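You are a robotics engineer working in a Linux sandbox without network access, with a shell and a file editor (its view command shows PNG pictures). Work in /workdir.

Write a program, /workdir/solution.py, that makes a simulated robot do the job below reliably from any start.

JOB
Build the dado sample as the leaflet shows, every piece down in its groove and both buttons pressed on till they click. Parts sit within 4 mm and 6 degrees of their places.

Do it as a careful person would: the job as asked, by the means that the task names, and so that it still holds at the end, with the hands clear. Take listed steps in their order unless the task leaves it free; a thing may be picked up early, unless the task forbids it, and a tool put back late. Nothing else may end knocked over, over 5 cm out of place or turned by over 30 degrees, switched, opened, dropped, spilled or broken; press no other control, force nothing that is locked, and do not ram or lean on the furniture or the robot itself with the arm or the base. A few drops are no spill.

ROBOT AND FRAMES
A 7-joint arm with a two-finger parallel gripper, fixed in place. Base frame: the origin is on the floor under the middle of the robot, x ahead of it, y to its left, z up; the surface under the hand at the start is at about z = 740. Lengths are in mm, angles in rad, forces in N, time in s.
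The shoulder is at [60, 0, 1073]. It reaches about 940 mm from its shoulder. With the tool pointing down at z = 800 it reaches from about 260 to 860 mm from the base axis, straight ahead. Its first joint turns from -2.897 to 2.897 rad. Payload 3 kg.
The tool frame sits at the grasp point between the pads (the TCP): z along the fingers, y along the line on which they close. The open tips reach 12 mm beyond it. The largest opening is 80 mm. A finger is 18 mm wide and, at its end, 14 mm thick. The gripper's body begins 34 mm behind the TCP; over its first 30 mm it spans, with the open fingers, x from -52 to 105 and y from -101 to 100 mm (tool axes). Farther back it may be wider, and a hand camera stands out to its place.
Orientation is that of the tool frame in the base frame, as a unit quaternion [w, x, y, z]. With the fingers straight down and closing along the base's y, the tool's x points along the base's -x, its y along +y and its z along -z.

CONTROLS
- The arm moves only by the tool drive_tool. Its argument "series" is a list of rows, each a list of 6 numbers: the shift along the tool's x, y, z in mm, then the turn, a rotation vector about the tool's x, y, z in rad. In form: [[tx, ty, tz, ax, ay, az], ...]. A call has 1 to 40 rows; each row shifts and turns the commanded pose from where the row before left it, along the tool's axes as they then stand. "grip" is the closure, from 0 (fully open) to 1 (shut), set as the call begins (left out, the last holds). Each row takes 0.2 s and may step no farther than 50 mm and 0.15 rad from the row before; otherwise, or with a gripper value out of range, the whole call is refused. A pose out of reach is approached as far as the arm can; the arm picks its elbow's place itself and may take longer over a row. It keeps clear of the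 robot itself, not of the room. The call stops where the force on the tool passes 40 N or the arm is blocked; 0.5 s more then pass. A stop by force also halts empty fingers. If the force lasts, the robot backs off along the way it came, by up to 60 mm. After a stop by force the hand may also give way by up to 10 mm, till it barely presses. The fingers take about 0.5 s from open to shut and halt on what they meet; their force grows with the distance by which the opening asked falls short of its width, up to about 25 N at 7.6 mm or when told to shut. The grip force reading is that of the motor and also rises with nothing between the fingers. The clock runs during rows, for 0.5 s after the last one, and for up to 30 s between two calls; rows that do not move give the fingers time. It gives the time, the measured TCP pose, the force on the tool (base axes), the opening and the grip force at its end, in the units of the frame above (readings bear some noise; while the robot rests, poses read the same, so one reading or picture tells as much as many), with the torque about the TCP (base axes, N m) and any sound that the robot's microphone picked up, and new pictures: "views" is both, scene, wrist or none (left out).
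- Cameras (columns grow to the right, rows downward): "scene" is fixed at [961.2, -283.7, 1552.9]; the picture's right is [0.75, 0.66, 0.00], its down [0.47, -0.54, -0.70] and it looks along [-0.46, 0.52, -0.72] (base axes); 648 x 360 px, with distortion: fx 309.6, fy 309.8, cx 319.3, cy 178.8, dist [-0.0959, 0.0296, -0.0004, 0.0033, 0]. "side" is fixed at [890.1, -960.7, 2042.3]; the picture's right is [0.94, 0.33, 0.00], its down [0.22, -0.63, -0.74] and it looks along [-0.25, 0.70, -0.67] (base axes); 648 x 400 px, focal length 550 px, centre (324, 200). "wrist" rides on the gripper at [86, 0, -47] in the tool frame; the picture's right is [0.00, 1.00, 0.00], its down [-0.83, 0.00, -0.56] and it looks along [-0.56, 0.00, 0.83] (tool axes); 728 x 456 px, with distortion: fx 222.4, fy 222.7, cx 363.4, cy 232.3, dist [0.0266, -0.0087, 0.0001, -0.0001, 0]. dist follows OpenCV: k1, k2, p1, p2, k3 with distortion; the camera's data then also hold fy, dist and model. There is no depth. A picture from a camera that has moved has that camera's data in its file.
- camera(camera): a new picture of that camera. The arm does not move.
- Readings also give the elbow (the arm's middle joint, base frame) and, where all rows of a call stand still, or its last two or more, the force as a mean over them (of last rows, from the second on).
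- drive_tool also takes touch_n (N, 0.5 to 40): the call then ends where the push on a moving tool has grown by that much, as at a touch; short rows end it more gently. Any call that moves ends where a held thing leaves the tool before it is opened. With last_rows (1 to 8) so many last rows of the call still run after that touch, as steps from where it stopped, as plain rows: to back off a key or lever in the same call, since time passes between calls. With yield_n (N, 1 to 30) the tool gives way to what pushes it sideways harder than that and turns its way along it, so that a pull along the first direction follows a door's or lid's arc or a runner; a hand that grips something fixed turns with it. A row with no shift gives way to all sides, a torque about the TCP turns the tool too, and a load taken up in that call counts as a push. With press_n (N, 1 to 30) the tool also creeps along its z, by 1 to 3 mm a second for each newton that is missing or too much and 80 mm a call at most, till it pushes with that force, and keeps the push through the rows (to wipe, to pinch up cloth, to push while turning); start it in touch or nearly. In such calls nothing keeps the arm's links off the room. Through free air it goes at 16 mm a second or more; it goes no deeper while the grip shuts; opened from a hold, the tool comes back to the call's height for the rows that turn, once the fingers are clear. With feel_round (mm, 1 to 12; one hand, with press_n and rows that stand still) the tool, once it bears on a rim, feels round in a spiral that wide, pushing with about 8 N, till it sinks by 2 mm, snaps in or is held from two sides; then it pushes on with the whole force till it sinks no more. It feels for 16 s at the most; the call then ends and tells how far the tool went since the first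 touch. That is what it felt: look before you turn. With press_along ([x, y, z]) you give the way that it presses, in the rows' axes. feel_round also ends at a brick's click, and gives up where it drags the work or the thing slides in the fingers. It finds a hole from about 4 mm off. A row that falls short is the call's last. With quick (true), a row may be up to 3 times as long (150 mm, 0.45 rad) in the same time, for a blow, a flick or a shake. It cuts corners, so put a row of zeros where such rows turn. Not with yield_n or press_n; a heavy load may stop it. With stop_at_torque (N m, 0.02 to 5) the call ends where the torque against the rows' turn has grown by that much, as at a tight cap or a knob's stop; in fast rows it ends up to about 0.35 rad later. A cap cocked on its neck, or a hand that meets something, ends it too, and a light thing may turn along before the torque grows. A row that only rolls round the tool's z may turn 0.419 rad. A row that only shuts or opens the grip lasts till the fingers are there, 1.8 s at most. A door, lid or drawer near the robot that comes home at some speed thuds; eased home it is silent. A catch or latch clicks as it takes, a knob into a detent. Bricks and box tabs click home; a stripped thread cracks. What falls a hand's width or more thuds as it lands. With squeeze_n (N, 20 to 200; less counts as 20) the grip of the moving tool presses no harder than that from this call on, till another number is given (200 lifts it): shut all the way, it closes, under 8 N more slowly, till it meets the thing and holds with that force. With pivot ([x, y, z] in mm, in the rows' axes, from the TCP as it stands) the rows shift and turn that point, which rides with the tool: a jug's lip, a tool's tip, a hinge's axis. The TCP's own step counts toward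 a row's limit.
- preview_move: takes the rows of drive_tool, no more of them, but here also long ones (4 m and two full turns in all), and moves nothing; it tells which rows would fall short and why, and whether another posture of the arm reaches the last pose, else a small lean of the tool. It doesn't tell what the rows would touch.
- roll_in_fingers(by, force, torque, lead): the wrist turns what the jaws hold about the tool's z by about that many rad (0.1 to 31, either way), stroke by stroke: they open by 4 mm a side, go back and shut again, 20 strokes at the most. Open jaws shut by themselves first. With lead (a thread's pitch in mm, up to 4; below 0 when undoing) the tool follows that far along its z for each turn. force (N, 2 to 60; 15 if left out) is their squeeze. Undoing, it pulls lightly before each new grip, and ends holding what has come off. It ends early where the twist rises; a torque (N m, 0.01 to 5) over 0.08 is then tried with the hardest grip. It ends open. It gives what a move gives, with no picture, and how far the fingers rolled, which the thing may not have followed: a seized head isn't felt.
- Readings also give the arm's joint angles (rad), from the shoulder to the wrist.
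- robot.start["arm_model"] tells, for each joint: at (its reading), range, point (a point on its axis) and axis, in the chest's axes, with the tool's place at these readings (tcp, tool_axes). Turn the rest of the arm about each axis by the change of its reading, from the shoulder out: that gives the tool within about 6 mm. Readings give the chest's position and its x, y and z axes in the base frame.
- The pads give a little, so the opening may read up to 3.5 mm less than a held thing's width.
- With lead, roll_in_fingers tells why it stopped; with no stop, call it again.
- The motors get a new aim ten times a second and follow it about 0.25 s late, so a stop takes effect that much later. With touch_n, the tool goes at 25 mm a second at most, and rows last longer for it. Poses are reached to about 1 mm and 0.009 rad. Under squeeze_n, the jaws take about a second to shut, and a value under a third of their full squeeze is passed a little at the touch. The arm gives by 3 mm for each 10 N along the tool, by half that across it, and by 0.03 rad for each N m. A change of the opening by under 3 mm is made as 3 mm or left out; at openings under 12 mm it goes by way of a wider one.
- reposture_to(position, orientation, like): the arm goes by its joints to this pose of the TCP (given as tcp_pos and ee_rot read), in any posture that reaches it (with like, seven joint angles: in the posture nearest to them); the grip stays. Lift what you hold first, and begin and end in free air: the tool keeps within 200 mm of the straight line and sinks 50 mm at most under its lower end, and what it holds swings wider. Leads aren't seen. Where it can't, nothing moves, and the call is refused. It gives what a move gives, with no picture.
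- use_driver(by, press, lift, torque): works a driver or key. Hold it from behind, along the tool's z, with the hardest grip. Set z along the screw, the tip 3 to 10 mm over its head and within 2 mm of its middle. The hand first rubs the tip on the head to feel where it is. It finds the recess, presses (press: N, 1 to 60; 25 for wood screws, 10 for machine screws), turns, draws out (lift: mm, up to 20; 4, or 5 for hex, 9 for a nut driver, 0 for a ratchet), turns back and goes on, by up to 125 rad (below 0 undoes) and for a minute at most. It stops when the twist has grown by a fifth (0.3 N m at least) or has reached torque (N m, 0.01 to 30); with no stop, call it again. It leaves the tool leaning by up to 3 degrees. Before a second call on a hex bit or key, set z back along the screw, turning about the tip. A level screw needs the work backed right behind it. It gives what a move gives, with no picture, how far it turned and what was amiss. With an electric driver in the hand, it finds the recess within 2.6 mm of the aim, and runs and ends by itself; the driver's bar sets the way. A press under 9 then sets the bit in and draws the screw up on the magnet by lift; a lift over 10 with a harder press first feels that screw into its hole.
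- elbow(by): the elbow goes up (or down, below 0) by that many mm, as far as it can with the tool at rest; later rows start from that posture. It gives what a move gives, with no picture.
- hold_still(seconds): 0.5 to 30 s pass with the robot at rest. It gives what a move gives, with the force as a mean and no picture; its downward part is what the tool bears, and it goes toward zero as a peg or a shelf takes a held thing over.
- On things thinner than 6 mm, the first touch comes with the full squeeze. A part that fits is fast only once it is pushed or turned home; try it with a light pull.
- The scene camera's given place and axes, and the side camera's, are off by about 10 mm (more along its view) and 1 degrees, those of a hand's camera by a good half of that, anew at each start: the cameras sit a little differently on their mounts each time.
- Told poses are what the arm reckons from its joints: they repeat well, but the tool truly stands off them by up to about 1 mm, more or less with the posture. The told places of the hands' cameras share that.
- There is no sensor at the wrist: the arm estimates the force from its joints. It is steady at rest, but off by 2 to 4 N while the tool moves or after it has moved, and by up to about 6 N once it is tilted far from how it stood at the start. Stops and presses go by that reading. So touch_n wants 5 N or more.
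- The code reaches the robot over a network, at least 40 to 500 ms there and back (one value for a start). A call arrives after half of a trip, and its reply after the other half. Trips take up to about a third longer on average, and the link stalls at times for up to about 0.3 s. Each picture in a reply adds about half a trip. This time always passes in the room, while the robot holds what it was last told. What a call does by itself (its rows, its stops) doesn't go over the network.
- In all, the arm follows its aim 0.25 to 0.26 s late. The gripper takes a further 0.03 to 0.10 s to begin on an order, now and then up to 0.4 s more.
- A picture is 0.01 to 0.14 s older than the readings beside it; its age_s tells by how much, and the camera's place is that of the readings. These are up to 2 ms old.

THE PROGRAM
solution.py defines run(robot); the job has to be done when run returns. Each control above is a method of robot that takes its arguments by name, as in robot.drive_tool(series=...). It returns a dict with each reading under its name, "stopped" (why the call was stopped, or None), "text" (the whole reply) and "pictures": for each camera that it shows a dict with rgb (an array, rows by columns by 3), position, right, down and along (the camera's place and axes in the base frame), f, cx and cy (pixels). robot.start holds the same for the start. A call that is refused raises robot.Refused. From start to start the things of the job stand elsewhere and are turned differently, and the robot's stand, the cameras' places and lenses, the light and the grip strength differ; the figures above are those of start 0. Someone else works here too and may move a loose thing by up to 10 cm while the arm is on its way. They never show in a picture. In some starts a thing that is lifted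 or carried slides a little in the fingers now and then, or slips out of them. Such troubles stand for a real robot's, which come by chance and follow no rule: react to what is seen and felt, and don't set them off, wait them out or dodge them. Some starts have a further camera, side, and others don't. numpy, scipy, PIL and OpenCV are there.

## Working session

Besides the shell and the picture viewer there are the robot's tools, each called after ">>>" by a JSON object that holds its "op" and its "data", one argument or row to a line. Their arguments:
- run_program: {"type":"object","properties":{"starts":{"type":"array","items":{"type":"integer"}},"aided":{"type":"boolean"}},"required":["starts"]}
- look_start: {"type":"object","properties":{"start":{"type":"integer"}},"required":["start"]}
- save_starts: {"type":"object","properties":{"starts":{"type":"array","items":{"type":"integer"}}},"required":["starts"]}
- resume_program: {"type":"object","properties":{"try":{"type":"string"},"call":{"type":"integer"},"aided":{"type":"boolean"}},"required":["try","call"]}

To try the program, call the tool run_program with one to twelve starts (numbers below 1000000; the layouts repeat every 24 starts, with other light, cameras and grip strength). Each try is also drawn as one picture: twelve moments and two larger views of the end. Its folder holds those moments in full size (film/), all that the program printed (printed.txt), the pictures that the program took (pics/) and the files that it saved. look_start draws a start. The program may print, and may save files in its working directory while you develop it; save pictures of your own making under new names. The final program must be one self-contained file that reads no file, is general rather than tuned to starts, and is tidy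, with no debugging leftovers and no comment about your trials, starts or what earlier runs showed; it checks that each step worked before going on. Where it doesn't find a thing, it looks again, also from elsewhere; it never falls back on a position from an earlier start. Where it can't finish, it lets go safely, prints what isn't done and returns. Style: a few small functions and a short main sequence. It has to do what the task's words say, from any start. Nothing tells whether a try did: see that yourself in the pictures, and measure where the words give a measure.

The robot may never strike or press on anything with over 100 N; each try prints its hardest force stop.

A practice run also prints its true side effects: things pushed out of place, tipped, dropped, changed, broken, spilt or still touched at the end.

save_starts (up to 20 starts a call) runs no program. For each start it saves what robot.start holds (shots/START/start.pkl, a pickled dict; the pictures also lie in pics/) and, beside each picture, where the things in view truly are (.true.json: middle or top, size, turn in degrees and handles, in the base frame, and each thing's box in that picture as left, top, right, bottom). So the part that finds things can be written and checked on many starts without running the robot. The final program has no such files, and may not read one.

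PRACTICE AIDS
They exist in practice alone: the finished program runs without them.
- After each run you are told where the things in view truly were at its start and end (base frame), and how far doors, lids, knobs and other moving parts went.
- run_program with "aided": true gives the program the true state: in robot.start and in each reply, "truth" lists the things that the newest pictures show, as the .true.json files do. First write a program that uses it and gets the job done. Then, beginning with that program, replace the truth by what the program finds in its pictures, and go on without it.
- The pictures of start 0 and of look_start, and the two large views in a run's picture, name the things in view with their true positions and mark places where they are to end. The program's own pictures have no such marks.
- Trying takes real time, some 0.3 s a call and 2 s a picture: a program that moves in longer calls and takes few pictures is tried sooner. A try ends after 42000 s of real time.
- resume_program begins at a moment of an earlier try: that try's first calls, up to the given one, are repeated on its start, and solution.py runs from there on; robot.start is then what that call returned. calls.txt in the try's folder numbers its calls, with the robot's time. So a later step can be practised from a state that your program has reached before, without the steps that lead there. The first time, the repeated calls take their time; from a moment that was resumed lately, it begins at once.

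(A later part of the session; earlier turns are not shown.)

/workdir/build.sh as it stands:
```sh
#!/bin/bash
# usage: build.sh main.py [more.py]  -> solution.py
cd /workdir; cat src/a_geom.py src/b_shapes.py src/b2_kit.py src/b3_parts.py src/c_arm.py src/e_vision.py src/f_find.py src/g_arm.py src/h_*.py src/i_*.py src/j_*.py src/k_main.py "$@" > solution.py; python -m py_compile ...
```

```bash
cd /workdir; for f in runs/03[0289]*/log.txt; do grep -A12 -E "Trying again: (the held thing|a part has left|the .* doesn't come up)" $f | grep -E "Trying|locate" | grep -A1 "Trying" | grep locate | sed "s|^|$(echo $f | cut -d/ -f2) |" | cut -c1-110; done
```

```text
030_start1 1721 1074 #79 locate beadb 2.4 @(265,-200,61) tilt 0 yaw 0 moved 1.0
030_start11  534  283 #22 locate beadb 3.1 @(347,-195,61) tilt 180 yaw 33 moved 7.1
030_start11  859  550 #45 locate skirt 3.6 @(-501,-29,12) tilt 0 yaw -120 moved 1.9
030_start12 1219  606 #52 locate plint 2.4 @(-1,-159,31) tilt 0 yaw 62 moved 5.6
030_start15 1136  664 #54 locate beadb 0.8 @(-69,-203,20) tilt 90 yaw 169 moved 160.9
030_start16  581  242 #20 locate post 2.7 @(-389,53,90) tilt 1 yaw 96 moved 0.8
030_start16 1276  810 #64 locate beadb 2.0 @(265,-79,61) tilt 0 yaw 0 moved 0.2
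030_start16 1377  904 #73 locate beadb 1.7 @(-376,-74,35) tilt 90 yaw -169 moved 57.9
030_start16 2007 1396 #109 locate beadb 2.2 @(-266,-200,61) tilt 0 yaw 1 moved 1.4
030_start20  675  232 #20 locate post 2.2 @(35,-147,89) tilt 0 yaw -3 moved 28.6
030_start20 1380  743 #63 locate beadb 2.0 @(-265,-19,60) tilt 0 yaw 1 moved 2.2
030_start20 2053 1189 #103 locate beadb 2.9 @(-413,-180,61) tilt 0 yaw -91 moved 0.8
030_start7 2724 1326 #111 locate beadb 3.0 @(410,-197,61) tilt 0 yaw 89 moved 1.9
030_start7 2862 1478 #128 locate beadb 2.9 @(-413,-203,61) tilt 0 yaw -92 moved 2.1
032_start12 1530 1080 #99 locate beadb 1.9 @(266,-140,61) tilt 0 yaw 1 moved 0.6
032_start15 1126  897 #69 locate beadb 2.1 @(-265,-140,61) tilt 180 yaw 0 moved 0.4
032_start15 1673 1404 #111 locate beadb 3.2 @(-467,-35,-6) tilt 90 yaw -178 moved 126.5
032_start26  508  213 #18 locate post 2.4 @(-278,45,89) tilt 0 yaw 16 moved 2.2
032_start26 1130  852 #74 locate beadb 2.1 @(-265,-140,61) tilt 180 yaw -1 moved 0.7
032_start29  396  124 #10 locate shoe  2.3 @(85,-140,10) tilt 0 yaw 2 moved 61.1
032_start29  582  299 #28 locate skirt 3.8 @(-0,-92,23) tilt 0 yaw 0 moved 0.6
032_start29 1110  862 #81 locate beadb 2.0 @(266,-80,61) tilt 180 yaw -0 moved 1.9
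032_start34  837  589 #51 locate beadb 2.9 @(354,-140,61) tilt 0 yaw 119 moved 5.3
032_start34  901  667 #60 locate plint 3.3 @(-404,-174,8) tilt 90 yaw -179 moved 0.9
032_start34 1568 1305 #113 locate beadb 2.2 @(265,-200,61) tilt 180 yaw -0 moved 0.4
038_start30  691  450 #42 locate skirt 3.5 @(-413,-113,23) tilt 0 yaw 90 moved 3.5
038_start30 1401 1194 #104 locate beadb 1.9 @(-265,-140,61) tilt 180 yaw -0 moved 1.3
038_start30 2025 1755 #151 locate beadb 2.5 @(-405,-115,61) tilt 0 yaw 60 moved 0.3
038_start33  771  574 #48 locate beadb 2.1 @(266,-79,61) tilt 180 yaw -1 moved 0.6
038_start33 1000  793 #63 locate plint 3.1 @(-490,-85,3) tilt 90 yaw -39 moved 9.0
038_start36  599  339 #31 locate beadb 2.4 @(34,-81,30) tilt 74 yaw -46 moved 70.2
038_start42  370  160 #14 locate skirt 3.7 @(3,-92,24) tilt 0 yaw -0 moved 3.2
038_start45  454  206 #18 locate post 3.4 @(-532,-46,3) tilt 90 yaw 72 moved 1.5
038_start45 1115  872 #74 locate beadb 2.0 @(-266,-200,61) tilt 180 yaw -0 moved 0.9
039_start41 1215  928 #76 locate plint 3.3 @(51,-187,8) tilt 90 yaw 175 moved 92.1
039_start41 1634 1285 #109 locate beadb 1.9 @(-266,-200,61) tilt 180 yaw -0 moved 0.7
039_start51  616  276 #21 locate skirt 3.7 @(2,-92,24) tilt 0 yaw -0 moved 1.8
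039_start53 1744 1324 #105 locate butto 2.4 @(150,-180,8) tilt 0 yaw 151 moved 5.1
039_start56 1828 1341 #92 locate beadb 2.4 @(-356,-132,61) tilt 0 yaw 119 moved 1.2
039_start58  968  728 #59 locate beadb 2.2 @(-265,-20,61) tilt 0 yaw 1 moved 0.7
039_start58 1658 1214 #95 locate beadb 3.1 @(347,-186,6) tilt 90 yaw 145 moved 80.4
039_start59 1519 1019 #65 locate shoe  2.6 @(-413,-117,10) tilt 0 yaw 91 moved 1.2
039_start59 2177 1676 #116 locate shoe  1.8 @(-411,-114,7) tilt 90 yaw 91 moved 29.5
039_start64 2142 1550 #127 locate chair 3.0 @(-0,-243,9) tilt 0 yaw 0 moved 86.8
039_start70  839  550 #49 locate beadb 2.5 @(-456,-97,1) tilt 86 yaw -25 moved 98.4
039_start70 1340  958 #90 locate beadb 3.0 @(5,-111,6) tilt 90 yaw -87 moved 77.9
039_start70 1807 1368 #122 locate beadb 3.1 @(-82,-145,6) tilt 90 yaw 91 moved 73.7
```

```bash
cd /workdir; export OMP_NUM_THREADS=1; python mkfinal.py; ./build.sh devlog.py tmain.py; python -c "import ast;ast.parse(open('solution.py').read())"; rm -rf src_ctx15; cp -r src src_ctx15; df -h /workdir | tail -1
```

```text
long in_hand 28
long fit 28
attrs only stored set() | lines 1897 widest 145 over 130: 24
/dev/vda        252G   14G   69G  17% /
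```

>>> {"op": "run_program", "data": {
  "starts": [59,49,52,54,55,57,60,61,62,63,65,66]
}}

```text
start 59: the program ran to its end; ended at 2853 s after 1962 calls; force stops 0; side effects: none; picture: runs/040_start59/film.png
truly, at the start (base frame, mm): beadboard middle [286.0, 378.0, 813.0], turned -45.0 degrees; beadboard middle [329.0, 421.0, 813.0], turned -45.0 degrees; beadboard middle [371.0, 463.0, 813.0], turned -45.0 degrees; beadboard middle [414.0, 505.0, 813.0], turned -45.0 degrees; fluted post middle [103.0, 581.0, 758.0], turned -43.0 degrees; plinth block middle [163.0, 422.0, 783.0], turned -139.0 degrees; beadboard middle [661.0, 3.0, 813.0], turned -45.0 degrees; beadboard middle [704.0, 46.0, 813.0], turned -45.0 degrees; beadboard middle [746.0, 88.0, 813.0], turned -45.0 degrees; beadboard middle [788.0, 131.0, 813.0], turned -45.0 degrees; fluted post middle [963.0, 51.0, 829.0], turned 7.0 degrees; plinth block middle [760.0, 324.0, 771.0], turned 81.0 degrees; skirting board middle [550.0, 267.0, 776.0], turned -45.0 degrees; shoe moulding middle [519.0, 236.0, 761.0], turned -45.0 degrees; grooved top rail middle [485.0, 202.0, 766.0], turned -45.0 degrees; chair rail middle [391.0, 186.0, 761.0], turned 131.0 degrees
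truly, at the end (base frame, mm): beadboard middle [652.0, 296.0, 831.0], turned -45.0 degrees; beadboard middle [551.0, 397.0, 831.0], turned -45.0 degrees; beadboard middle [705.0, 243.0, 831.0], turned -45.0 degrees; beadboard middle [526.0, 422.0, 831.0], turned -45.0 degrees; fluted post middle [505.0, 443.0, 849.0], turned 135.0 degrees; plinth block middle [706.0, 204.0, 803.0], turned -44.0 degrees; beadboard middle [626.0, 321.0, 831.0], turned -45.0 degrees; beadboard middle [601.0, 346.0, 831.0], turned -45.0 degrees; beadboard middle [677.0, 271.0, 831.0], turned -45.0 degrees; beadboard middle [576.0, 372.0, 831.0], turned -45.0 degrees; fluted post middle [726.0, 222.0, 849.0], turned -45.0 degrees; plinth block middle [486.0, 423.0, 803.0], turned 135.0 degrees; skirting board middle [604.0, 321.0, 796.0], turned -45.0 degrees; shoe moulding middle [592.0, 308.0, 786.0], turned -45.0 degrees; grooved top rail middle [614.0, 333.0, 896.0], turned 135.0 degrees; chair rail middle [612.0, 329.0, 919.0], turned -45.0 degrees
Trying again: a button isn't to be found
Trying again: a button isn't to be found
Trying again: a button isn't to be found
Trying again: a button isn't to be found
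Trying again: the held thing left the tool; the commanded pose is now the measured one
Trying again: a button isn't to be found
Trying again: there is no way to take the button
Trying again: there is no way to take the button
Trying again: there is no way to take the button
Giving up, as the button can't be fitted. Not fitted: button
Traceback (most recent call last):
  File "solution.py", line 1916, in run
    builder.fit(*to_do[0])
    ~~~~~~~~~~~^^^^^^^^^^^
  File "solution.py", line 1906, in fit
    raise Trouble(f"the {kind.name} can't be fitted")
<run_path>.Trouble: the button can't be fitted

start 49: the program ran to its end; ended at 1677 s after 957 calls; force stops 0; side effects: none; picture: runs/040_start49/film.png
truly, at the start (base frame, mm): beadboard middle [216.0, 449.0, 813.0], turned -45.0 degrees; beadboard middle [258.0, 491.0, 813.0], turned -45.0 degrees; beadboard middle [301.0, 534.0, 813.0], turned -45.0 degrees; beadboard middle [343.0, 576.0, 813.0], turned -45.0 degrees; fluted post middle [106.0, 544.0, 841.0], turned 35.0 degrees; plinth block middle [264.0, 421.0, 783.0], turned -151.0 degrees; beadboard middle [590.0, 74.0, 813.0], turned -45.0 degrees; beadboard middle [633.0, 117.0, 813.0], turned -45.0 degrees; beadboard middle [675.0, 159.0, 813.0], turned -45.0 degrees; beadboard middle [718.0, 202.0, 813.0], turned -45.0 degrees; fluted post middle [592.0, -12.0, 841.0], turned -70.0 degrees; plinth block middle [659.0, 59.0, 783.0], turned -9.0 degrees; skirting board middle [479.0, 338.0, 776.0], turned -45.0 degrees; shoe moulding middle [448.0, 307.0, 761.0], turned -45.0 degrees; grooved top rail middle [414.0, 273.0, 766.0], turned -45.0 degrees; chair rail middle [216.0, 312.0, 749.0], turned 136.0 degrees
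truly, at the end (base frame, mm): beadboard middle [506.0, 442.0, 831.0], turned -45.0 degrees; beadboard middle [480.0, 467.0, 831.0], turned -45.0 degrees; beadboard middle [607.0, 341.0, 831.0], turned -46.0 degrees; beadboard middle [455.0, 492.0, 831.0], turned -45.0 degrees; fluted post middle [434.0, 513.0, 849.0], turned -45.0 degrees; plinth block middle [415.0, 494.0, 803.0], turned 135.0 degrees; beadboard middle [581.0, 366.0, 831.0], turned -44.0 degrees; beadboard middle [556.0, 392.0, 831.0], turned -45.0 degrees; beadboard middle [633.0, 314.0, 831.0], turned -45.0 degrees; beadboard middle [531.0, 417.0, 831.0], turned -45.0 degrees; fluted post middle [655.0, 293.0, 849.0], turned 135.0 degrees; plinth block middle [635.0, 274.0, 803.0], turned -45.0 degrees; skirting board middle [533.0, 391.0, 796.0], turned -45.0 degrees; shoe moulding middle [522.0, 379.0, 786.0], turned -45.0 degrees; grooved top rail middle [546.0, 403.0, 896.0], turned -45.0 degrees; chair rail middle [542.0, 399.0, 919.0], turned -45.0 degrees
The sample is built and both buttons have clicked.

start 52: the program ran to its end; ended at 2214 s after 1480 calls; force stops 0; side effects: none; picture: runs/040_start52/film.png
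truly, at the start (base frame, mm): beadboard middle [357.0, 449.0, 813.0], turned -45.0 degrees; beadboard middle [400.0, 491.0, 813.0], turned -45.0 degrees; beadboard middle [442.0, 534.0, 813.0], turned -45.0 degrees; beadboard middle [484.0, 576.0, 813.0], turned -45.0 degrees; fluted post middle [250.0, 737.0, 758.0], turned -47.0 degrees; plinth block middle [310.0, 507.0, 783.0], turned 56.0 degrees; beadboard middle [732.0, 74.0, 813.0], turned -45.0 degrees; beadboard middle [774.0, 117.0, 813.0], turned -45.0 degrees; beadboard middle [817.0, 159.0, 813.0], turned -45.0 degrees; beadboard middle [859.0, 202.0, 813.0], turned -45.0 degrees; fluted post middle [753.0, 207.0, 841.0], turned 82.0 degrees; plinth block middle [725.0, 144.0, 783.0], turned 13.0 degrees; skirting board middle [621.0, 338.0, 776.0], turned -45.0 degrees; shoe moulding middle [590.0, 307.0, 761.0], turned -45.0 degrees; grooved top rail middle [556.0, 273.0, 766.0], turned -45.0 degrees; chair rail middle [514.0, 231.0, 761.0], turned -45.0 degrees
truly, at the end (base frame, mm): beadboard middle [647.0, 442.0, 831.0], turned -45.0 degrees; beadboard middle [622.0, 468.0, 831.0], turned -45.0 degrees; beadboard middle [749.0, 341.0, 831.0], turned -45.0 degrees; beadboard middle [596.0, 493.0, 831.0], turned -45.0 degrees; fluted post middle [796.0, 293.0, 849.0], turned -45.0 degrees; plinth block middle [557.0, 495.0, 803.0], turned 135.0 degrees; beadboard middle [722.0, 367.0, 831.0], turned -45.0 degrees; beadboard middle [697.0, 392.0, 831.0], turned -45.0 degrees; beadboard middle [775.0, 315.0, 831.0], turned -45.0 degrees; beadboard middle [672.0, 417.0, 831.0], turned -45.0 degrees; fluted post middle [576.0, 514.0, 849.0], turned -45.0 degrees; plinth block middle [777.0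, 274.0, 803.0], turned 134.0 degrees; skirting board middle [673.0, 392.0, 796.0], turned -45.0 degrees; shoe moulding middle [662.0, 380.0, 786.0], turned -45.0 degrees; grooved top rail middle [685.0, 404.0, 896.0], turned -45.0 degrees; chair rail middle [683.0, 401.0, 919.0], turned -45.0 degrees
Trying again: the plinth block doesn't come up
Trying again: the held thing left the tool; the commanded pose is now the measured one
Trying again: the beadboard doesn't come up
Trying again: the beadboard doesn't go in
The sample is built and both buttons have clicked.

start 54: the program ran to its end; ended at 2162 s after 1263 calls; force stops 0; side effects: none; picture: runs/040_start54/film.png
truly, at the start (base frame, mm): beadboard middle [251.0, 414.0, 813.0], turned -45.0 degrees; beadboard middle [294.0, 456.0, 813.0], turned -45.0 degrees; beadboard middle [336.0, 498.0, 813.0], turned -45.0 degrees; beadboard middle [378.0, 541.0, 813.0], turned -45.0 degrees; fluted post middle [81.0, 633.0, 755.0], turned -139.0 degrees; plinth block middle [184.0, 661.0, 748.0], turned -163.0 degrees; beadboard middle [626.0, 39.0, 813.0], turned -45.0 degrees; beadboard middle [668.0, 81.0, 813.0], turned -45.0 degrees; beadboard middle [711.0, 124.0, 813.0], turned -45.0 degrees; beadboard middle [753.0, 166.0, 813.0], turned -45.0 degrees; fluted post middle [690.0, -2.0, 841.0], turned 82.0 degrees; plinth block middle [528.0, 66.0, 783.0], turned -73.0 degrees; skirting board middle [515.0, 303.0, 776.0], turned -45.0 degrees; shoe moulding middle [484.0, 271.0, 761.0], turned -45.0 degrees; grooved top rail middle [421.0, 279.0, 766.0], turned 137.0 degrees; chair rail middle [323.0, 230.0, 758.0], turned 129.0 degrees
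truly, at the end (base frame, mm): beadboard middle [541.0, 406.0, 831.0], turned -45.0 degrees; beadboard middle [516.0, 431.0, 831.0], turned -45.0 degrees; beadboard middle [642.0, 305.0, 831.0], turned -46.0 degrees; beadboard middle [491.0, 457.0, 831.0], turned -45.0 degrees; fluted post middle [470.0, 478.0, 849.0], turned 135.0 degrees; plinth block middle [451.0, 459.0, 803.0], turned 135.0 degrees; beadboard middle [617.0, 331.0, 831.0], turned -45.0 degrees; beadboard middle [592.0, 356.0, 831.0], turned -45.0 degrees; beadboard middle [669.0, 279.0, 831.0], turned -45.0 degrees; beadboard middle [566.0, 381.0, 831.0], turned -45.0 degrees; fluted post middle [690.0, 257.0, 849.0], turned 135.0 degrees; plinth block middle [671.0, 238.0, 803.0], turned 135.0 degrees; skirting board middle [569.0, 356.0, 796.0], turned -45.0 degrees; shoe moulding middle [557.0, 343.0, 786.0], turned -45.0 degrees; grooved top rail middle [581.0, 367.0, 896.0], turned -45.0 degrees; chair rail middle [577.0, 364.0, 919.0], turned -45.0 degrees
Trying again: the shoe moulding doesn't come up
Trying again: stopped in row 4: the held thing left the tool; the commanded pose is now the measured one
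Trying again: the plinth block doesn't come up
Trying again: stopped in row 6: the held thing left the tool; the commanded pose is now the measured one
The sample is built and both buttons have clicked.

start 55: the program ran to its end; ended at 1324 s after 870 calls; force stops 0; side effects: none; picture: runs/040_start55/film.png
truly, at the start (base frame, mm): beadboard middle [145.0, 590.0, 813.0], turned -45.0 degrees; beadboard middle [188.0, 633.0, 813.0], turned -45.0 degrees; beadboard middle [230.0, 675.0, 813.0], turned -45.0 degrees; beadboard middle [272.0, 718.0, 813.0], turned -45.0 degrees; fluted post middle [98.0, 571.0, 841.0], turned 99.0 degrees; plinth block middle [41.0, 711.0, 783.0], turned -23.0 degrees; beadboard middle [520.0, 216.0, 813.0], turned -45.0 degrees; beadboard middle [562.0, 258.0, 813.0], turned -45.0 degrees; beadboard middle [605.0, 300.0, 813.0], turned -45.0 degrees; beadboard middle [647.0, 343.0, 813.0], turned -45.0 degrees; fluted post middle [648.0, 410.0, 841.0], turned -54.0 degrees; plinth block middle [481.0, 134.0, 771.0], turned -61.0 degrees; skirting board middle [409.0, 479.0, 776.0], turned -45.0 degrees; shoe moulding middle [378.0, 448.0, 761.0], turned -45.0 degrees; grooved top rail middle [366.0, 399.0, 766.0], turned 134.0 degrees; chair rail middle [302.0, 373.0, 761.0], turned -45.0 degrees
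truly, at the end (base frame, mm): beadboard middle [436.0, 583.0, 831.0], turned -45.0 degrees; beadboard middle [410.0, 608.0, 831.0], turned -45.0 degrees; beadboard middle [537.0, 481.0, 831.0], turned -46.0 degrees; beadboard middle [385.0, 634.0, 831.0], turned -45.0 degrees; fluted post middle [364.0, 655.0, 849.0], turned -45.0 degrees; plinth block middle [345.0, 635.0, 803.0], turned -45.0 degrees; beadboard middle [511.0, 507.0, 831.0], turned -45.0 degrees; beadboard middle [486.0, 533.0, 831.0], turned -45.0 degrees; beadboard middle [563.0, 455.0, 831.0], turned -45.0 degrees; beadboard middle [461.0, 558.0, 831.0], turned -45.0 degrees; fluted post middle [584.0, 434.0, 849.0], turned 135.0 degrees; plinth block middle [565.0, 415.0, 803.0], turned 136.0 degrees; skirting board middle [463.0, 533.0, 796.0], turned -45.0 degrees; shoe moulding middle [450.0, 521.0, 786.0], turned -45.0 degrees; grooved top rail middle [473.0, 545.0, 896.0], turned 135.0 degrees; chair rail middle [471.0, 541.0, 919.0], turned -45.0 degrees
The sample is built and both buttons have clicked.

start 57: the program ran to its end; ended at 1602 s after 1086 calls; force stops 0; side effects: none; picture: runs/040_start57/film.png
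truly, at the start (base frame, mm): beadboard middle [449.0, -286.0, 813.0], turned -135.0 degrees; beadboard middle [492.0, -329.0, 813.0], turned -135.0 degrees; beadboard middle [534.0, -371.0, 813.0], turned -135.0 degrees; beadboard middle [576.0, -413.0, 813.0], turned -135.0 degrees; fluted post middle [706.0, -274.0, 829.0], turned 65.0 degrees; plinth block middle [685.0, -216.0, 755.0], turned -140.0 degrees; beadboard middle [75.0, -661.0, 813.0], turned -135.0 degrees; beadboard middle [117.0, -704.0, 813.0], turned -135.0 degrees; beadboard middle [159.0, -746.0, 813.0], turned -135.0 degrees; beadboard middle [202.0, -788.0, 813.0], turned -135.0 degrees; fluted post middle [55.0, -543.0, 829.0], turned -45.0 degrees; plinth block middle [373.0, -799.0, 755.0], turned -22.0 degrees; skirting board middle [338.0, -550.0, 776.0], turned -135.0 degrees; shoe moulding middle [307.0, -519.0, 761.0], turned -135.0 degrees; grooved top rail middle [273.0, -485.0, 766.0], turned -135.0 degrees; chair rail middle [231.0, -443.0, 761.0], turned -135.0 degrees
truly, at the end (base frame, mm): beadboard middle [443.0, -576.0, 831.0], turned -135.0 degrees; beadboard middle [468.0, -551.0, 831.0], turned -135.0 degrees; beadboard middle [314.0, -705.0, 831.0], turned -135.0 degrees; beadboard middle [493.0, -526.0, 831.0], turned -135.0 degrees; fluted post middle [514.0, -505.0, 849.0], turned 45.0 degrees; plinth block middle [274.0, -706.0, 803.0], turned -135.0 degrees; beadboard middle [367.0, -652.0, 831.0], turned -135.0 degrees; beadboard middle [392.0, -626.0, 831.0], turned -135.0 degrees; beadboard middle [342.0, -677.0, 831.0], turned -134.0 degrees; beadboard middle [418.0, -601.0, 831.0], turned -135.0 degrees; fluted post middle [293.0, -726.0, 849.0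], turned -135.0 degrees; plinth block middle [494.0, -486.0, 803.0], turned 45.0 degrees; skirting board middle [392.0, -604.0, 796.0], turned -135.0 degrees; shoe moulding middle [379.0, -592.0, 786.0], turned -135.0 degrees; grooved top rail middle [404.0, -615.0, 896.0], turned 45.0 degrees; chair rail middle [400.0, -612.0, 919.0], turned -135.0 degrees
The sample is built and both buttons have clicked.

start 60: the program ran to its end; ended at 1675 s after 899 calls; force stops 0; side effects: none; picture: runs/040_start60/film.png
truly, at the start (base frame, mm): beadboard middle [357.0, 378.0, 813.0], turned -45.0 degrees; beadboard middle [400.0, 421.0, 813.0], turned -45.0 degrees; beadboard middle [442.0, 463.0, 813.0], turned -45.0 degrees; beadboard middle [484.0, 506.0, 813.0], turned -45.0 degrees; fluted post middle [199.0, 606.0, 755.0], turned 62.0 degrees; plinth block middle [415.0, 559.0, 783.0], turned 127.0 degrees; beadboard middle [732.0, 4.0, 813.0], turned -45.0 degrees; beadboard middle [774.0, 46.0, 813.0], turned -45.0 degrees; beadboard middle [817.0, 88.0, 813.0], turned -45.0 degrees; beadboard middle [859.0, 131.0, 813.0], turned -45.0 degrees; fluted post middle [899.0, 73.0, 841.0], turned -35.0 degrees; plinth block middle [753.0, 107.0, 783.0], turned -26.0 degrees; skirting board middle [621.0, 267.0, 776.0], turned -45.0 degrees; shoe moulding middle [590.0, 236.0, 761.0], turned -45.0 degrees; grooved top rail middle [556.0, 202.0, 766.0], turned -45.0 degrees; chair rail middle [514.0, 161.0, 761.0], turned -45.0 degrees
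truly, at the end (base frame, mm): beadboard middle [649.0, 370.0, 831.0], turned -45.0 degrees; beadboard middle [623.0, 395.0, 831.0], turned -45.0 degrees; beadboard middle [775.0, 244.0, 831.0], turned -45.0 degrees; beadboard middle [597.0, 421.0, 831.0], turned -45.0 degrees; fluted post middle [576.0, 443.0, 849.0], turned -45.0 degrees; plinth block middle [557.0, 423.0, 803.0], turned 135.0 degrees; beadboard middle [724.0, 294.0, 831.0], turned -45.0 degrees; beadboard middle [699.0, 319.0, 831.0], turned -45.0 degrees; beadboard middle [749.0, 269.0, 831.0], turned -44.0 degrees; beadboard middle [674.0, 345.0, 831.0], turned -45.0 degrees; fluted post middle [796.0, 222.0, 849.0], turned -45.0 degrees; plinth block middle [777.0, 203.0, 803.0], turned -45.0 degrees; skirting board middle [675.0, 320.0, 796.0], turned -45.0 degrees; shoe moulding middle [663.0, 308.0, 786.0], turned -45.0 degrees; grooved top rail middle [686.0, 332.0, 896.0], turned -45.0 degrees; chair rail middle [683.0, 330.0, 919.0], turned -45.0 degrees
The sample is built and both buttons have clicked.

start 61: the program ran to its end; ended at 1578 s after 1111 calls; force stops 0; side effects: none; picture: runs/040_start61/film.png
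truly, at the start (base frame, mm): beadboard middle [286.0, 378.0, 813.0], turned -45.0 degrees; beadboard middle [329.0, 421.0, 813.0], turned -45.0 degrees; beadboard middle [371.0, 463.0, 813.0], turned -45.0 degrees; beadboard middle [414.0, 506.0, 813.0], turned -45.0 degrees; fluted post middle [194.0, 502.0, 841.0], turned 178.0 degrees; plinth block middle [296.0, 324.0, 783.0], turned -145.0 degrees; beadboard middle [661.0, 4.0, 813.0], turned -45.0 degrees; beadboard middle [704.0, 46.0, 813.0], turned -45.0 degrees; beadboard middle [746.0, 88.0, 813.0], turned -45.0 degrees; beadboard middle [788.0, 131.0, 813.0], turned -45.0 degrees; fluted post middle [892.0, 145.0, 841.0], turned 89.0 degrees; plinth block middle [944.0, 26.0, 771.0], turned -79.0 degrees; skirting board middle [550.0, 267.0, 776.0], turned -45.0 degrees; shoe moulding middle [519.0, 236.0, 761.0], turned -45.0 degrees; grooved top rail middle [485.0, 202.0, 766.0], turned -45.0 degrees; chair rail middle [427.0, 128.0, 755.0], turned -45.0 degrees
truly, at the end (base frame, mm): beadboard middle [577.0, 371.0, 831.0], turned -45.0 degrees; beadboard middle [551.0, 396.0, 831.0], turned -45.0 degrees; beadboard middle [678.0, 270.0, 831.0], turned -44.0 degrees; beadboard middle [526.0, 422.0, 831.0], turned -45.0 degrees; fluted post middle [505.0, 443.0, 849.0], turned 135.0 degrees; plinth block middle [486.0, 423.0, 803.0], turned 136.0 degrees; beadboard middle [652.0, 295.0, 831.0], turned -45.0 degrees; beadboard middle [627.0, 321.0, 831.0], turned -45.0 degrees; beadboard middle [705.0, 243.0, 831.0], turned -45.0 degrees; beadboard middle [602.0, 346.0, 831.0], turned -45.0 degrees; fluted post middle [725.0, 222.0, 849.0], turned 134.0 degrees; plinth block middle [706.0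, 203.0, 803.0], turned -45.0 degrees; skirting board middle [604.0, 320.0, 796.0], turned -45.0 degrees; shoe moulding middle [592.0, 308.0, 786.0], turned -45.0 degrees; grooved top rail middle [614.0, 333.0, 896.0], turned -45.0 degrees; chair rail middle [427.0, 128.0, 755.0], turned -45.0 degrees
Trying again: there is no way to take the chair rail
Trying again: there is no way to take the chair rail
Trying again: there is no way to take the chair rail
Trying again: there is no way to take the chair rail
Trying again: there is no way to take the chair rail
Trying again: there is no way to take the chair rail
Trying again: there is no way to take the chair rail
Trying again: there is no way to take the chair rail
Trying again: there is no way to take the chair rail
Giving up, as the chair rail can't be fitted. Not fitted: chair rail, button, button
Traceback (most recent call last):
  File "solution.py", line 1916, in run
    builder.fit(*to_do[0])
    ~~~~~~~~~~~^^^^^^^^^^^
  File "solution.py", line 1906, in fit
    raise Trouble(f"the {kind.name} can't be fitted")
<run_path>.Trouble: the chair rail can't be fitted

start 62: the program ran to its end; ended at 1436 s after 992 calls; force stops 0; side effects: none; picture: runs/040_start62/film.png
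truly, at the start (base frame, mm): beadboard middle [322.0, 343.0, 813.0], turned -45.0 degrees; beadboard middle [364.0, 385.0, 813.0], turned -45.0 degrees; beadboard middle [407.0, 428.0, 813.0], turned -45.0 degrees; beadboard middle [449.0, 470.0, 813.0], turned -45.0 degrees; fluted post middle [252.0, 662.0, 755.0], turned -120.0 degrees; plinth block middle [484.0, 535.0, 783.0], turned -92.0 degrees; beadboard middle [697.0, -32.0, 813.0], turned -45.0 degrees; beadboard middle [739.0, 11.0, 813.0], turned -45.0 degrees; beadboard middle [781.0, 53.0, 813.0], turned -45.0 degrees; beadboard middle [824.0, 95.0, 813.0], turned -45.0 degrees; fluted post middle [853.0, -144.0, 829.0], turned 94.0 degrees; plinth block middle [851.0, 40.0, 783.0], turned 148.0 degrees; skirting board middle [585.0, 232.0, 776.0], turned -45.0 degrees; shoe moulding middle [554.0, 201.0, 761.0], turned -45.0 degrees; grooved top rail middle [520.0, 167.0, 766.0], turned -45.0 degrees; chair rail middle [498.0, 60.0, 759.0], turned 130.0 degrees
truly, at the end (base frame, mm): beadboard middle [613.0, 334.0, 831.0], turned -44.0 degrees; beadboard middle [588.0, 359.0, 831.0], turned -44.0 degrees; beadboard middle [714.0, 234.0, 831.0], turned -45.0 degrees; beadboard middle [562.0, 386.0, 831.0], turned -45.0 degrees; fluted post middle [540.0, 407.0, 849.0], turned -45.0 degrees; plinth block middle [522.0, 388.0, 803.0], turned 135.0 degrees; beadboard middle [689.0, 259.0, 831.0], turned -45.0 degrees; beadboard middle [664.0, 284.0, 831.0], turned -45.0 degrees; beadboard middle [740.0, 208.0, 831.0], turned -45.0 degrees; beadboard middle [638.0, 309.0, 831.0], turned -45.0 degrees; fluted post middle [761.0, 187.0, 849.0], turned 135.0 degrees; plinth block middle [742.0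, 168.0, 803.0], turned -45.0 degrees; skirting board middle [640.0, 285.0, 796.0], turned -45.0 degrees; shoe moulding middle [628.0, 273.0, 786.0], turned -45.0 degrees; grooved top rail middle [652.0, 296.0, 896.0], turned -45.0 degrees; chair rail middle [648.0, 294.0, 919.0], turned -45.0 degrees
Trying again: the beadboard doesn't come up
The sample is built and both buttons have clicked.

start 63: the program ran to its end; ended at 2010 s after 1342 calls; force stops 0; side effects: none; picture: runs/040_start63/film.png
truly, at the start (base frame, mm): beadboard middle [286.0, 520.0, 813.0], turned -45.0 degrees; beadboard middle [329.0, 562.0, 813.0], turned -45.0 degrees; beadboard middle [371.0, 604.0, 813.0], turned -45.0 degrees; beadboard middle [414.0, 647.0, 813.0], turned -45.0 degrees; fluted post middle [213.0, 701.0, 829.0], turned -108.0 degrees; plinth block middle [497.0, 660.0, 783.0], turned 170.0 degrees; beadboard middle [661.0, 145.0, 813.0], turned -45.0 degrees; beadboard middle [704.0, 187.0, 813.0], turned -45.0 degrees; beadboard middle [746.0, 230.0, 813.0], turned -45.0 degrees; beadboard middle [788.0, 272.0, 813.0], turned -45.0 degrees; fluted post middle [891.0, 100.0, 829.0], turned 33.0 degrees; plinth block middle [941.0, 163.0, 771.0], turned -4.0 degrees; skirting board middle [550.0, 409.0, 776.0], turned -45.0 degrees; shoe moulding middle [519.0, 377.0, 761.0], turned -45.0 degrees; grooved top rail middle [485.0, 344.0, 766.0], turned -45.0 degrees; chair rail middle [443.0, 302.0, 761.0], turned -45.0 degrees
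truly, at the end (base frame, mm): beadboard middle [678.0, 411.0, 831.0], turned -46.0 degrees; beadboard middle [551.0, 538.0, 831.0], turned -45.0 degrees; beadboard middle [627.0, 463.0, 831.0], turned -45.0 degrees; beadboard middle [526.0, 563.0, 831.0], turned -45.0 degrees; fluted post middle [505.0, 584.0, 849.0], turned -45.0 degrees; plinth block middle [485.0, 565.0, 803.0], turned 135.0 degrees; beadboard middle [704.0, 384.0, 831.0], turned -45.0 degrees; beadboard middle [576.0, 513.0, 831.0], turned -45.0 degrees; beadboard middle [652.0, 437.0, 831.0], turned -45.0 degrees; beadboard middle [601.0, 488.0, 831.0], turned -45.0 degrees; fluted post middle [725.0, 364.0, 849.0], turned -45.0 degrees; plinth block middle [706.0, 345.0, 803.0], turned 135.0 degrees; skirting board middle [604.0, 462.0, 796.0], turned -45.0 degrees; shoe moulding middle [592.0, 449.0, 786.0], turned -45.0 degrees; grooved top rail middle [543.0, 400.0, 768.0], turned -46.0 degrees; chair rail middle [443.0, 302.0, 761.0], turned -45.0 degrees
Trying again: a part has left the fingers
Trying again: stopped in row 6: the held thing left the tool; the commanded pose is now the measured one
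Trying again: the held thing left the tool; the commanded pose is now the measured one
Trying again: there is no way to take the top rail
Trying again: there is no way to take the top rail
Trying again: there is no way to take the top rail
Trying again: there is no way to take the top rail
Trying again: there is no way to take the top rail
Trying again: there is no way to take the top rail
Trying again: there is no way to take the top rail
Trying again: there is no way to take the top rail
Giving up, as the top rail can't be fitted. Not fitted: top rail, chair rail, button, button
Traceback (most recent call last):
  File "solution.py", line 1916, in run
    builder.fit(*to_do[0])
    ~~~~~~~~~~~^^^^^^^^^^^
  File "solution.py", line 1906, in fit
    raise Trouble(f"the {kind.name} can't be fitted")
<run_path>.Trouble: the top rail can't be fitted

start 65: the program ran to its end; ended at 2013 s after 1253 calls; force stops 0; side effects: none; picture: runs/040_start65/film.png
truly, at the start (base frame, mm): beadboard middle [570.0, 115.0, 813.0], turned -90.0 degrees; beadboard middle [630.0, 115.0, 813.0], turned -90.0 degrees; beadboard middle [690.0, 115.0, 813.0], turned -90.0 degrees; beadboard middle [750.0, 115.0, 813.0], turned -90.0 degrees; fluted post middle [642.0, 248.0, 841.0], turned 37.0 degrees; plinth block middle [787.0, 265.0, 783.0], turned -103.0 degrees; beadboard middle [570.0, -415.0, 813.0], turned -90.0 degrees; beadboard middle [630.0, -415.0, 813.0], turned -90.0 degrees; beadboard middle [690.0, -415.0, 813.0], turned -90.0 degrees; beadboard middle [750.0, -415.0, 813.0], turned -90.0 degrees; fluted post middle [563.0, -702.0, 758.0], turned 18.0 degrees; plinth block middle [523.0, -526.0, 783.0], turned 139.0 degrees; skirting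 board middle [678.0, -150.0, 776.0], turned -90.0 degrees; shoe moulding middle [634.0, -150.0, 761.0], turned -90.0 degrees; grooved top rail middle [586.0, -150.0, 766.0], turned -90.0 degrees; chair rail middle [527.0, -150.0, 761.0], turned -90.0 degrees
truly, at the end (base frame, mm): beadboard middle [770.0, -95.0, 831.0], turned -90.0 degrees; beadboard middle [770.0, -59.0, 831.0], turned -90.0 degrees; beadboard middle [770.0, -202.0, 831.0], turned -90.0 degrees; beadboard middle [770.0, -23.0, 831.0], turned -90.0 degrees; fluted post middle [770.0, 6.0, 849.0], turned 90.0 degrees; plinth block middle [743.0, 6.0, 803.0], turned -90.0 degrees; beadboard middle [770.0, -239.0, 831.0], turned -90.0 degrees; beadboard middle [770.0, -166.0, 831.0], turned -90.0 degrees; beadboard middle [770.0, -276.0, 831.0], turned -90.0 degrees; beadboard middle [770.0, -130.0, 831.0], turned -90.0 degrees; fluted post middle [770.0, -306.0, 849.0], turned 90.0 degrees; plinth block middle [743.0, -305.0, 803.0], turned 90.0 degrees; skirting board middle [754.0, -151.0, 796.0], turned -90.0 degrees; shoe moulding middle [737.0, -151.0, 786.0], turned -90.0 degrees; grooved top rail middle [770.0, -149.0, 896.0], turned -90.0 degrees; chair rail middle [766.0, -151.0, 919.0], turned -90.0 degrees
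Trying again: the button doesn't go in
The sample is built and both buttons have clicked.

start 66: the program ran to its end; ended at 1459 s after 967 calls; force stops 0; side effects: none; picture: runs/040_start66/film.png
truly, at the start (base frame, mm): beadboard middle [286.0, 520.0, 813.0], turned -45.0 degrees; beadboard middle [329.0, 562.0, 813.0], turned -45.0 degrees; beadboard middle [371.0, 604.0, 813.0], turned -45.0 degrees; beadboard middle [414.0, 647.0, 813.0], turned -45.0 degrees; fluted post middle [195.0, 698.0, 829.0], turned 164.0 degrees; plinth block middle [290.0, 718.0, 783.0], turned 18.0 degrees; beadboard middle [661.0, 145.0, 813.0], turned -45.0 degrees; beadboard middle [704.0, 187.0, 813.0], turned -45.0 degrees; beadboard middle [746.0, 230.0, 813.0], turned -45.0 degrees; beadboard middle [788.0, 272.0, 813.0], turned -45.0 degrees; fluted post middle [818.0, 91.0, 841.0], turned -133.0 degrees; plinth block middle [670.0, 264.0, 783.0], turned -25.0 degrees; skirting board middle [550.0, 409.0, 776.0], turned -45.0 degrees; shoe moulding middle [519.0, 377.0, 761.0], turned -45.0 degrees; grooved top rail middle [485.0, 344.0, 766.0], turned -45.0 degrees; chair rail middle [443.0, 302.0, 761.0], turned -45.0 degrees
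truly, at the end (base frame, mm): beadboard middle [576.0, 513.0, 831.0], turned -45.0 degrees; beadboard middle [551.0, 538.0, 831.0], turned -45.0 degrees; beadboard middle [677.0, 412.0, 831.0], turned -45.0 degrees; beadboard middle [526.0, 563.0, 831.0], turned -45.0 degrees; fluted post middle [505.0, 584.0, 849.0], turned 135.0 degrees; plinth block middle [486.0, 564.0, 803.0], turned 135.0 degrees; beadboard middle [652.0, 437.0, 831.0], turned -45.0 degrees; beadboard middle [626.0, 462.0, 831.0], turned -45.0 degrees; beadboard middle [705.0, 385.0, 831.0], turned -45.0 degrees; beadboard middle [601.0, 487.0, 831.0], turned -45.0 degrees; fluted post middle [726.0, 364.0, 849.0], turned 135.0 degrees; plinth block middle [706.0, 345.0, 803.0], turned 135.0 degrees; skirting board middle [604.0, 462.0, 796.0], turned -45.0 degrees; shoe moulding middle [592.0, 449.0, 786.0], turned -45.0 degrees; grooved top rail middle [614.0, 474.0, 896.0], turned -45.0 degrees; chair rail middle [612.0, 471.0, 919.0], turned -45.0 degrees
The sample is built and both buttons have clicked.
```

```bash
cd /workdir; grep -E "chair|Trying|shove" runs/040_start61/log.txt | cut -c1-200 | head -40; echo; grep -E "chair|shove" runs/038_start37/log.txt | cut -c1-200 | head -20
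```

```text
 110   53    stock chair 2.7 @(11,-278,3) tilt 34 yaw -0
1651 1215 #98 locate chair 3.1 @(12,-278,3) tilt 31 yaw 0 moved 0.7
1651 1215    plan chair []
Trying again: there is no way to take the chair rail
1675 1246 #101 locate chair 3.1 @(12,-278,3) tilt 31 yaw -0 moved 0.2
1675 1246    plan chair []
Trying again: there is no way to take the chair rail
1701 1276 #104 locate chair 3.1 @(12,-278,3) tilt 31 yaw 0 moved 0.1
1701 1276    plan chair []
Trying again: there is no way to take the chair rail
1765 1362 #107 locate chair 3.1 @(12,-278,3) tilt 31 yaw 0 moved 0.1
1766 1362    plan chair []
Trying again: there is no way to take the chair rail
1789 1393 #110 locate chair 3.1 @(12,-278,3) tilt 31 yaw 0 moved 0.1
1790 1393    plan chair []
Trying again: there is no way to take the chair rail
1813 1424 #113 locate chair 3.1 @(12,-278,3) tilt 31 yaw 0 moved 0.2
1813 1424    plan chair []
Trying again: there is no way to take the chair rail
1873 1510 #116 locate chair 3.1 @(12,-278,3) tilt 31 yaw 0 moved 0.0
1874 1510    plan chair []
Trying again: there is no way to take the chair rail
1896 1541 #119 locate chair 3.1 @(12,-278,3) tilt 31 yaw 0 moved 0.1
1897 1541    plan chair []
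Trying again: there is no way to take the chair rail
1920 1572 #122 locate chair 3.1 @(12,-278,3) tilt 31 yaw 0 moved 0.0
1920 1572    plan chair []
Trying again: there is no way to take the chair rail
Giving up, as the chair rail can't be fitted. Not fitted: chair rail, button, button

  74   49    stock chair 2.7 @(12,-277,3) tilt 33 yaw -0
1615 1158 #94 locate chair 3.2 @(12,-278,2) tilt 30 yaw 0 moved 0.4
1615 1158    plan chair []
Trying again: there is no way to take the chair rail
1638 1188 #99 locate chair 3.1 @(12,-277,2) tilt 31 yaw 0 moved 0.2
1638 1188    plan chair []
1652 1206    shove  0 [-33.9 -34.    0. ] [47.3 -0.7 0.9|5 3 1] None
1669 1225 #102 locate chair 2.5 @(12,-300,-3) tilt 0 yaw 0 moved 17.2
1670 1225    plan chair []
1679 1242    shove  0 [-14.7 -15.    0. ] [20.8 -0.4 -0.8|-3 -2 -0] None
1693 1262 #105 locate chair 2.9 @(12,-311,-3) tilt 0 yaw 1 moved 5.6
1694 1262    plan chair lean 0/0 gap 4.3/12.0 at [-0. -5. 18.] w46 @(-0,-5,167) tilt 0 yaw -0
1699 1270 #106 hover chair 0.51 0.32 [0.0 0.1 -0.0|0 -0 -1]
1702 1276    down chair [-0.2 0.2 0.3|4 3 4] None 53.5
1703 1277    grip chair [-0.2 0.2 0.2|8 -3 -3] 45.4 33.1
1711 1284 #107 held chair 0.45 [0.0 0.1 0.7|-0 -0 -2] 0.50/0.61/0.45 0.49/0.59/0.44 0.55/0.62/0.47 0.7 [2.9 0.1 0.7|-0 -0 -2] base 0.00 [-0.0 0.0 0.0|-0 0 0] [-0.0 -0.1 -0.1|-1 -0 0]
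1726 1292 #108 held chair 0.46 [0.0 0.0 0.0|-0 1 -0] 0.55/0.62/0.46 0.44/0.36/0.36 0.58/0.65/0.49 0.3 [-8.1 0.0 0.0|-0 2 -0] base 0.00 [-0.0 0.0 0.0|-0 0 0] [-0.2 0.1 -0.1|-2 -0 0]
1726 1292    peck chair 28 [0. 0.] [0.1 0.0 30.1|-1 -2 2] -> [-0.0 -0.2 -0.4|-1 2 2] 0.1 True
1735 1302 #109 after chair 0 0.60 [-0.1 -0.1 -0.2|-10 0 2] 0.60 0.23 0.21 0.15 base 0.38 [-0.2 0.1 0.0|-0 -0 -0]
```

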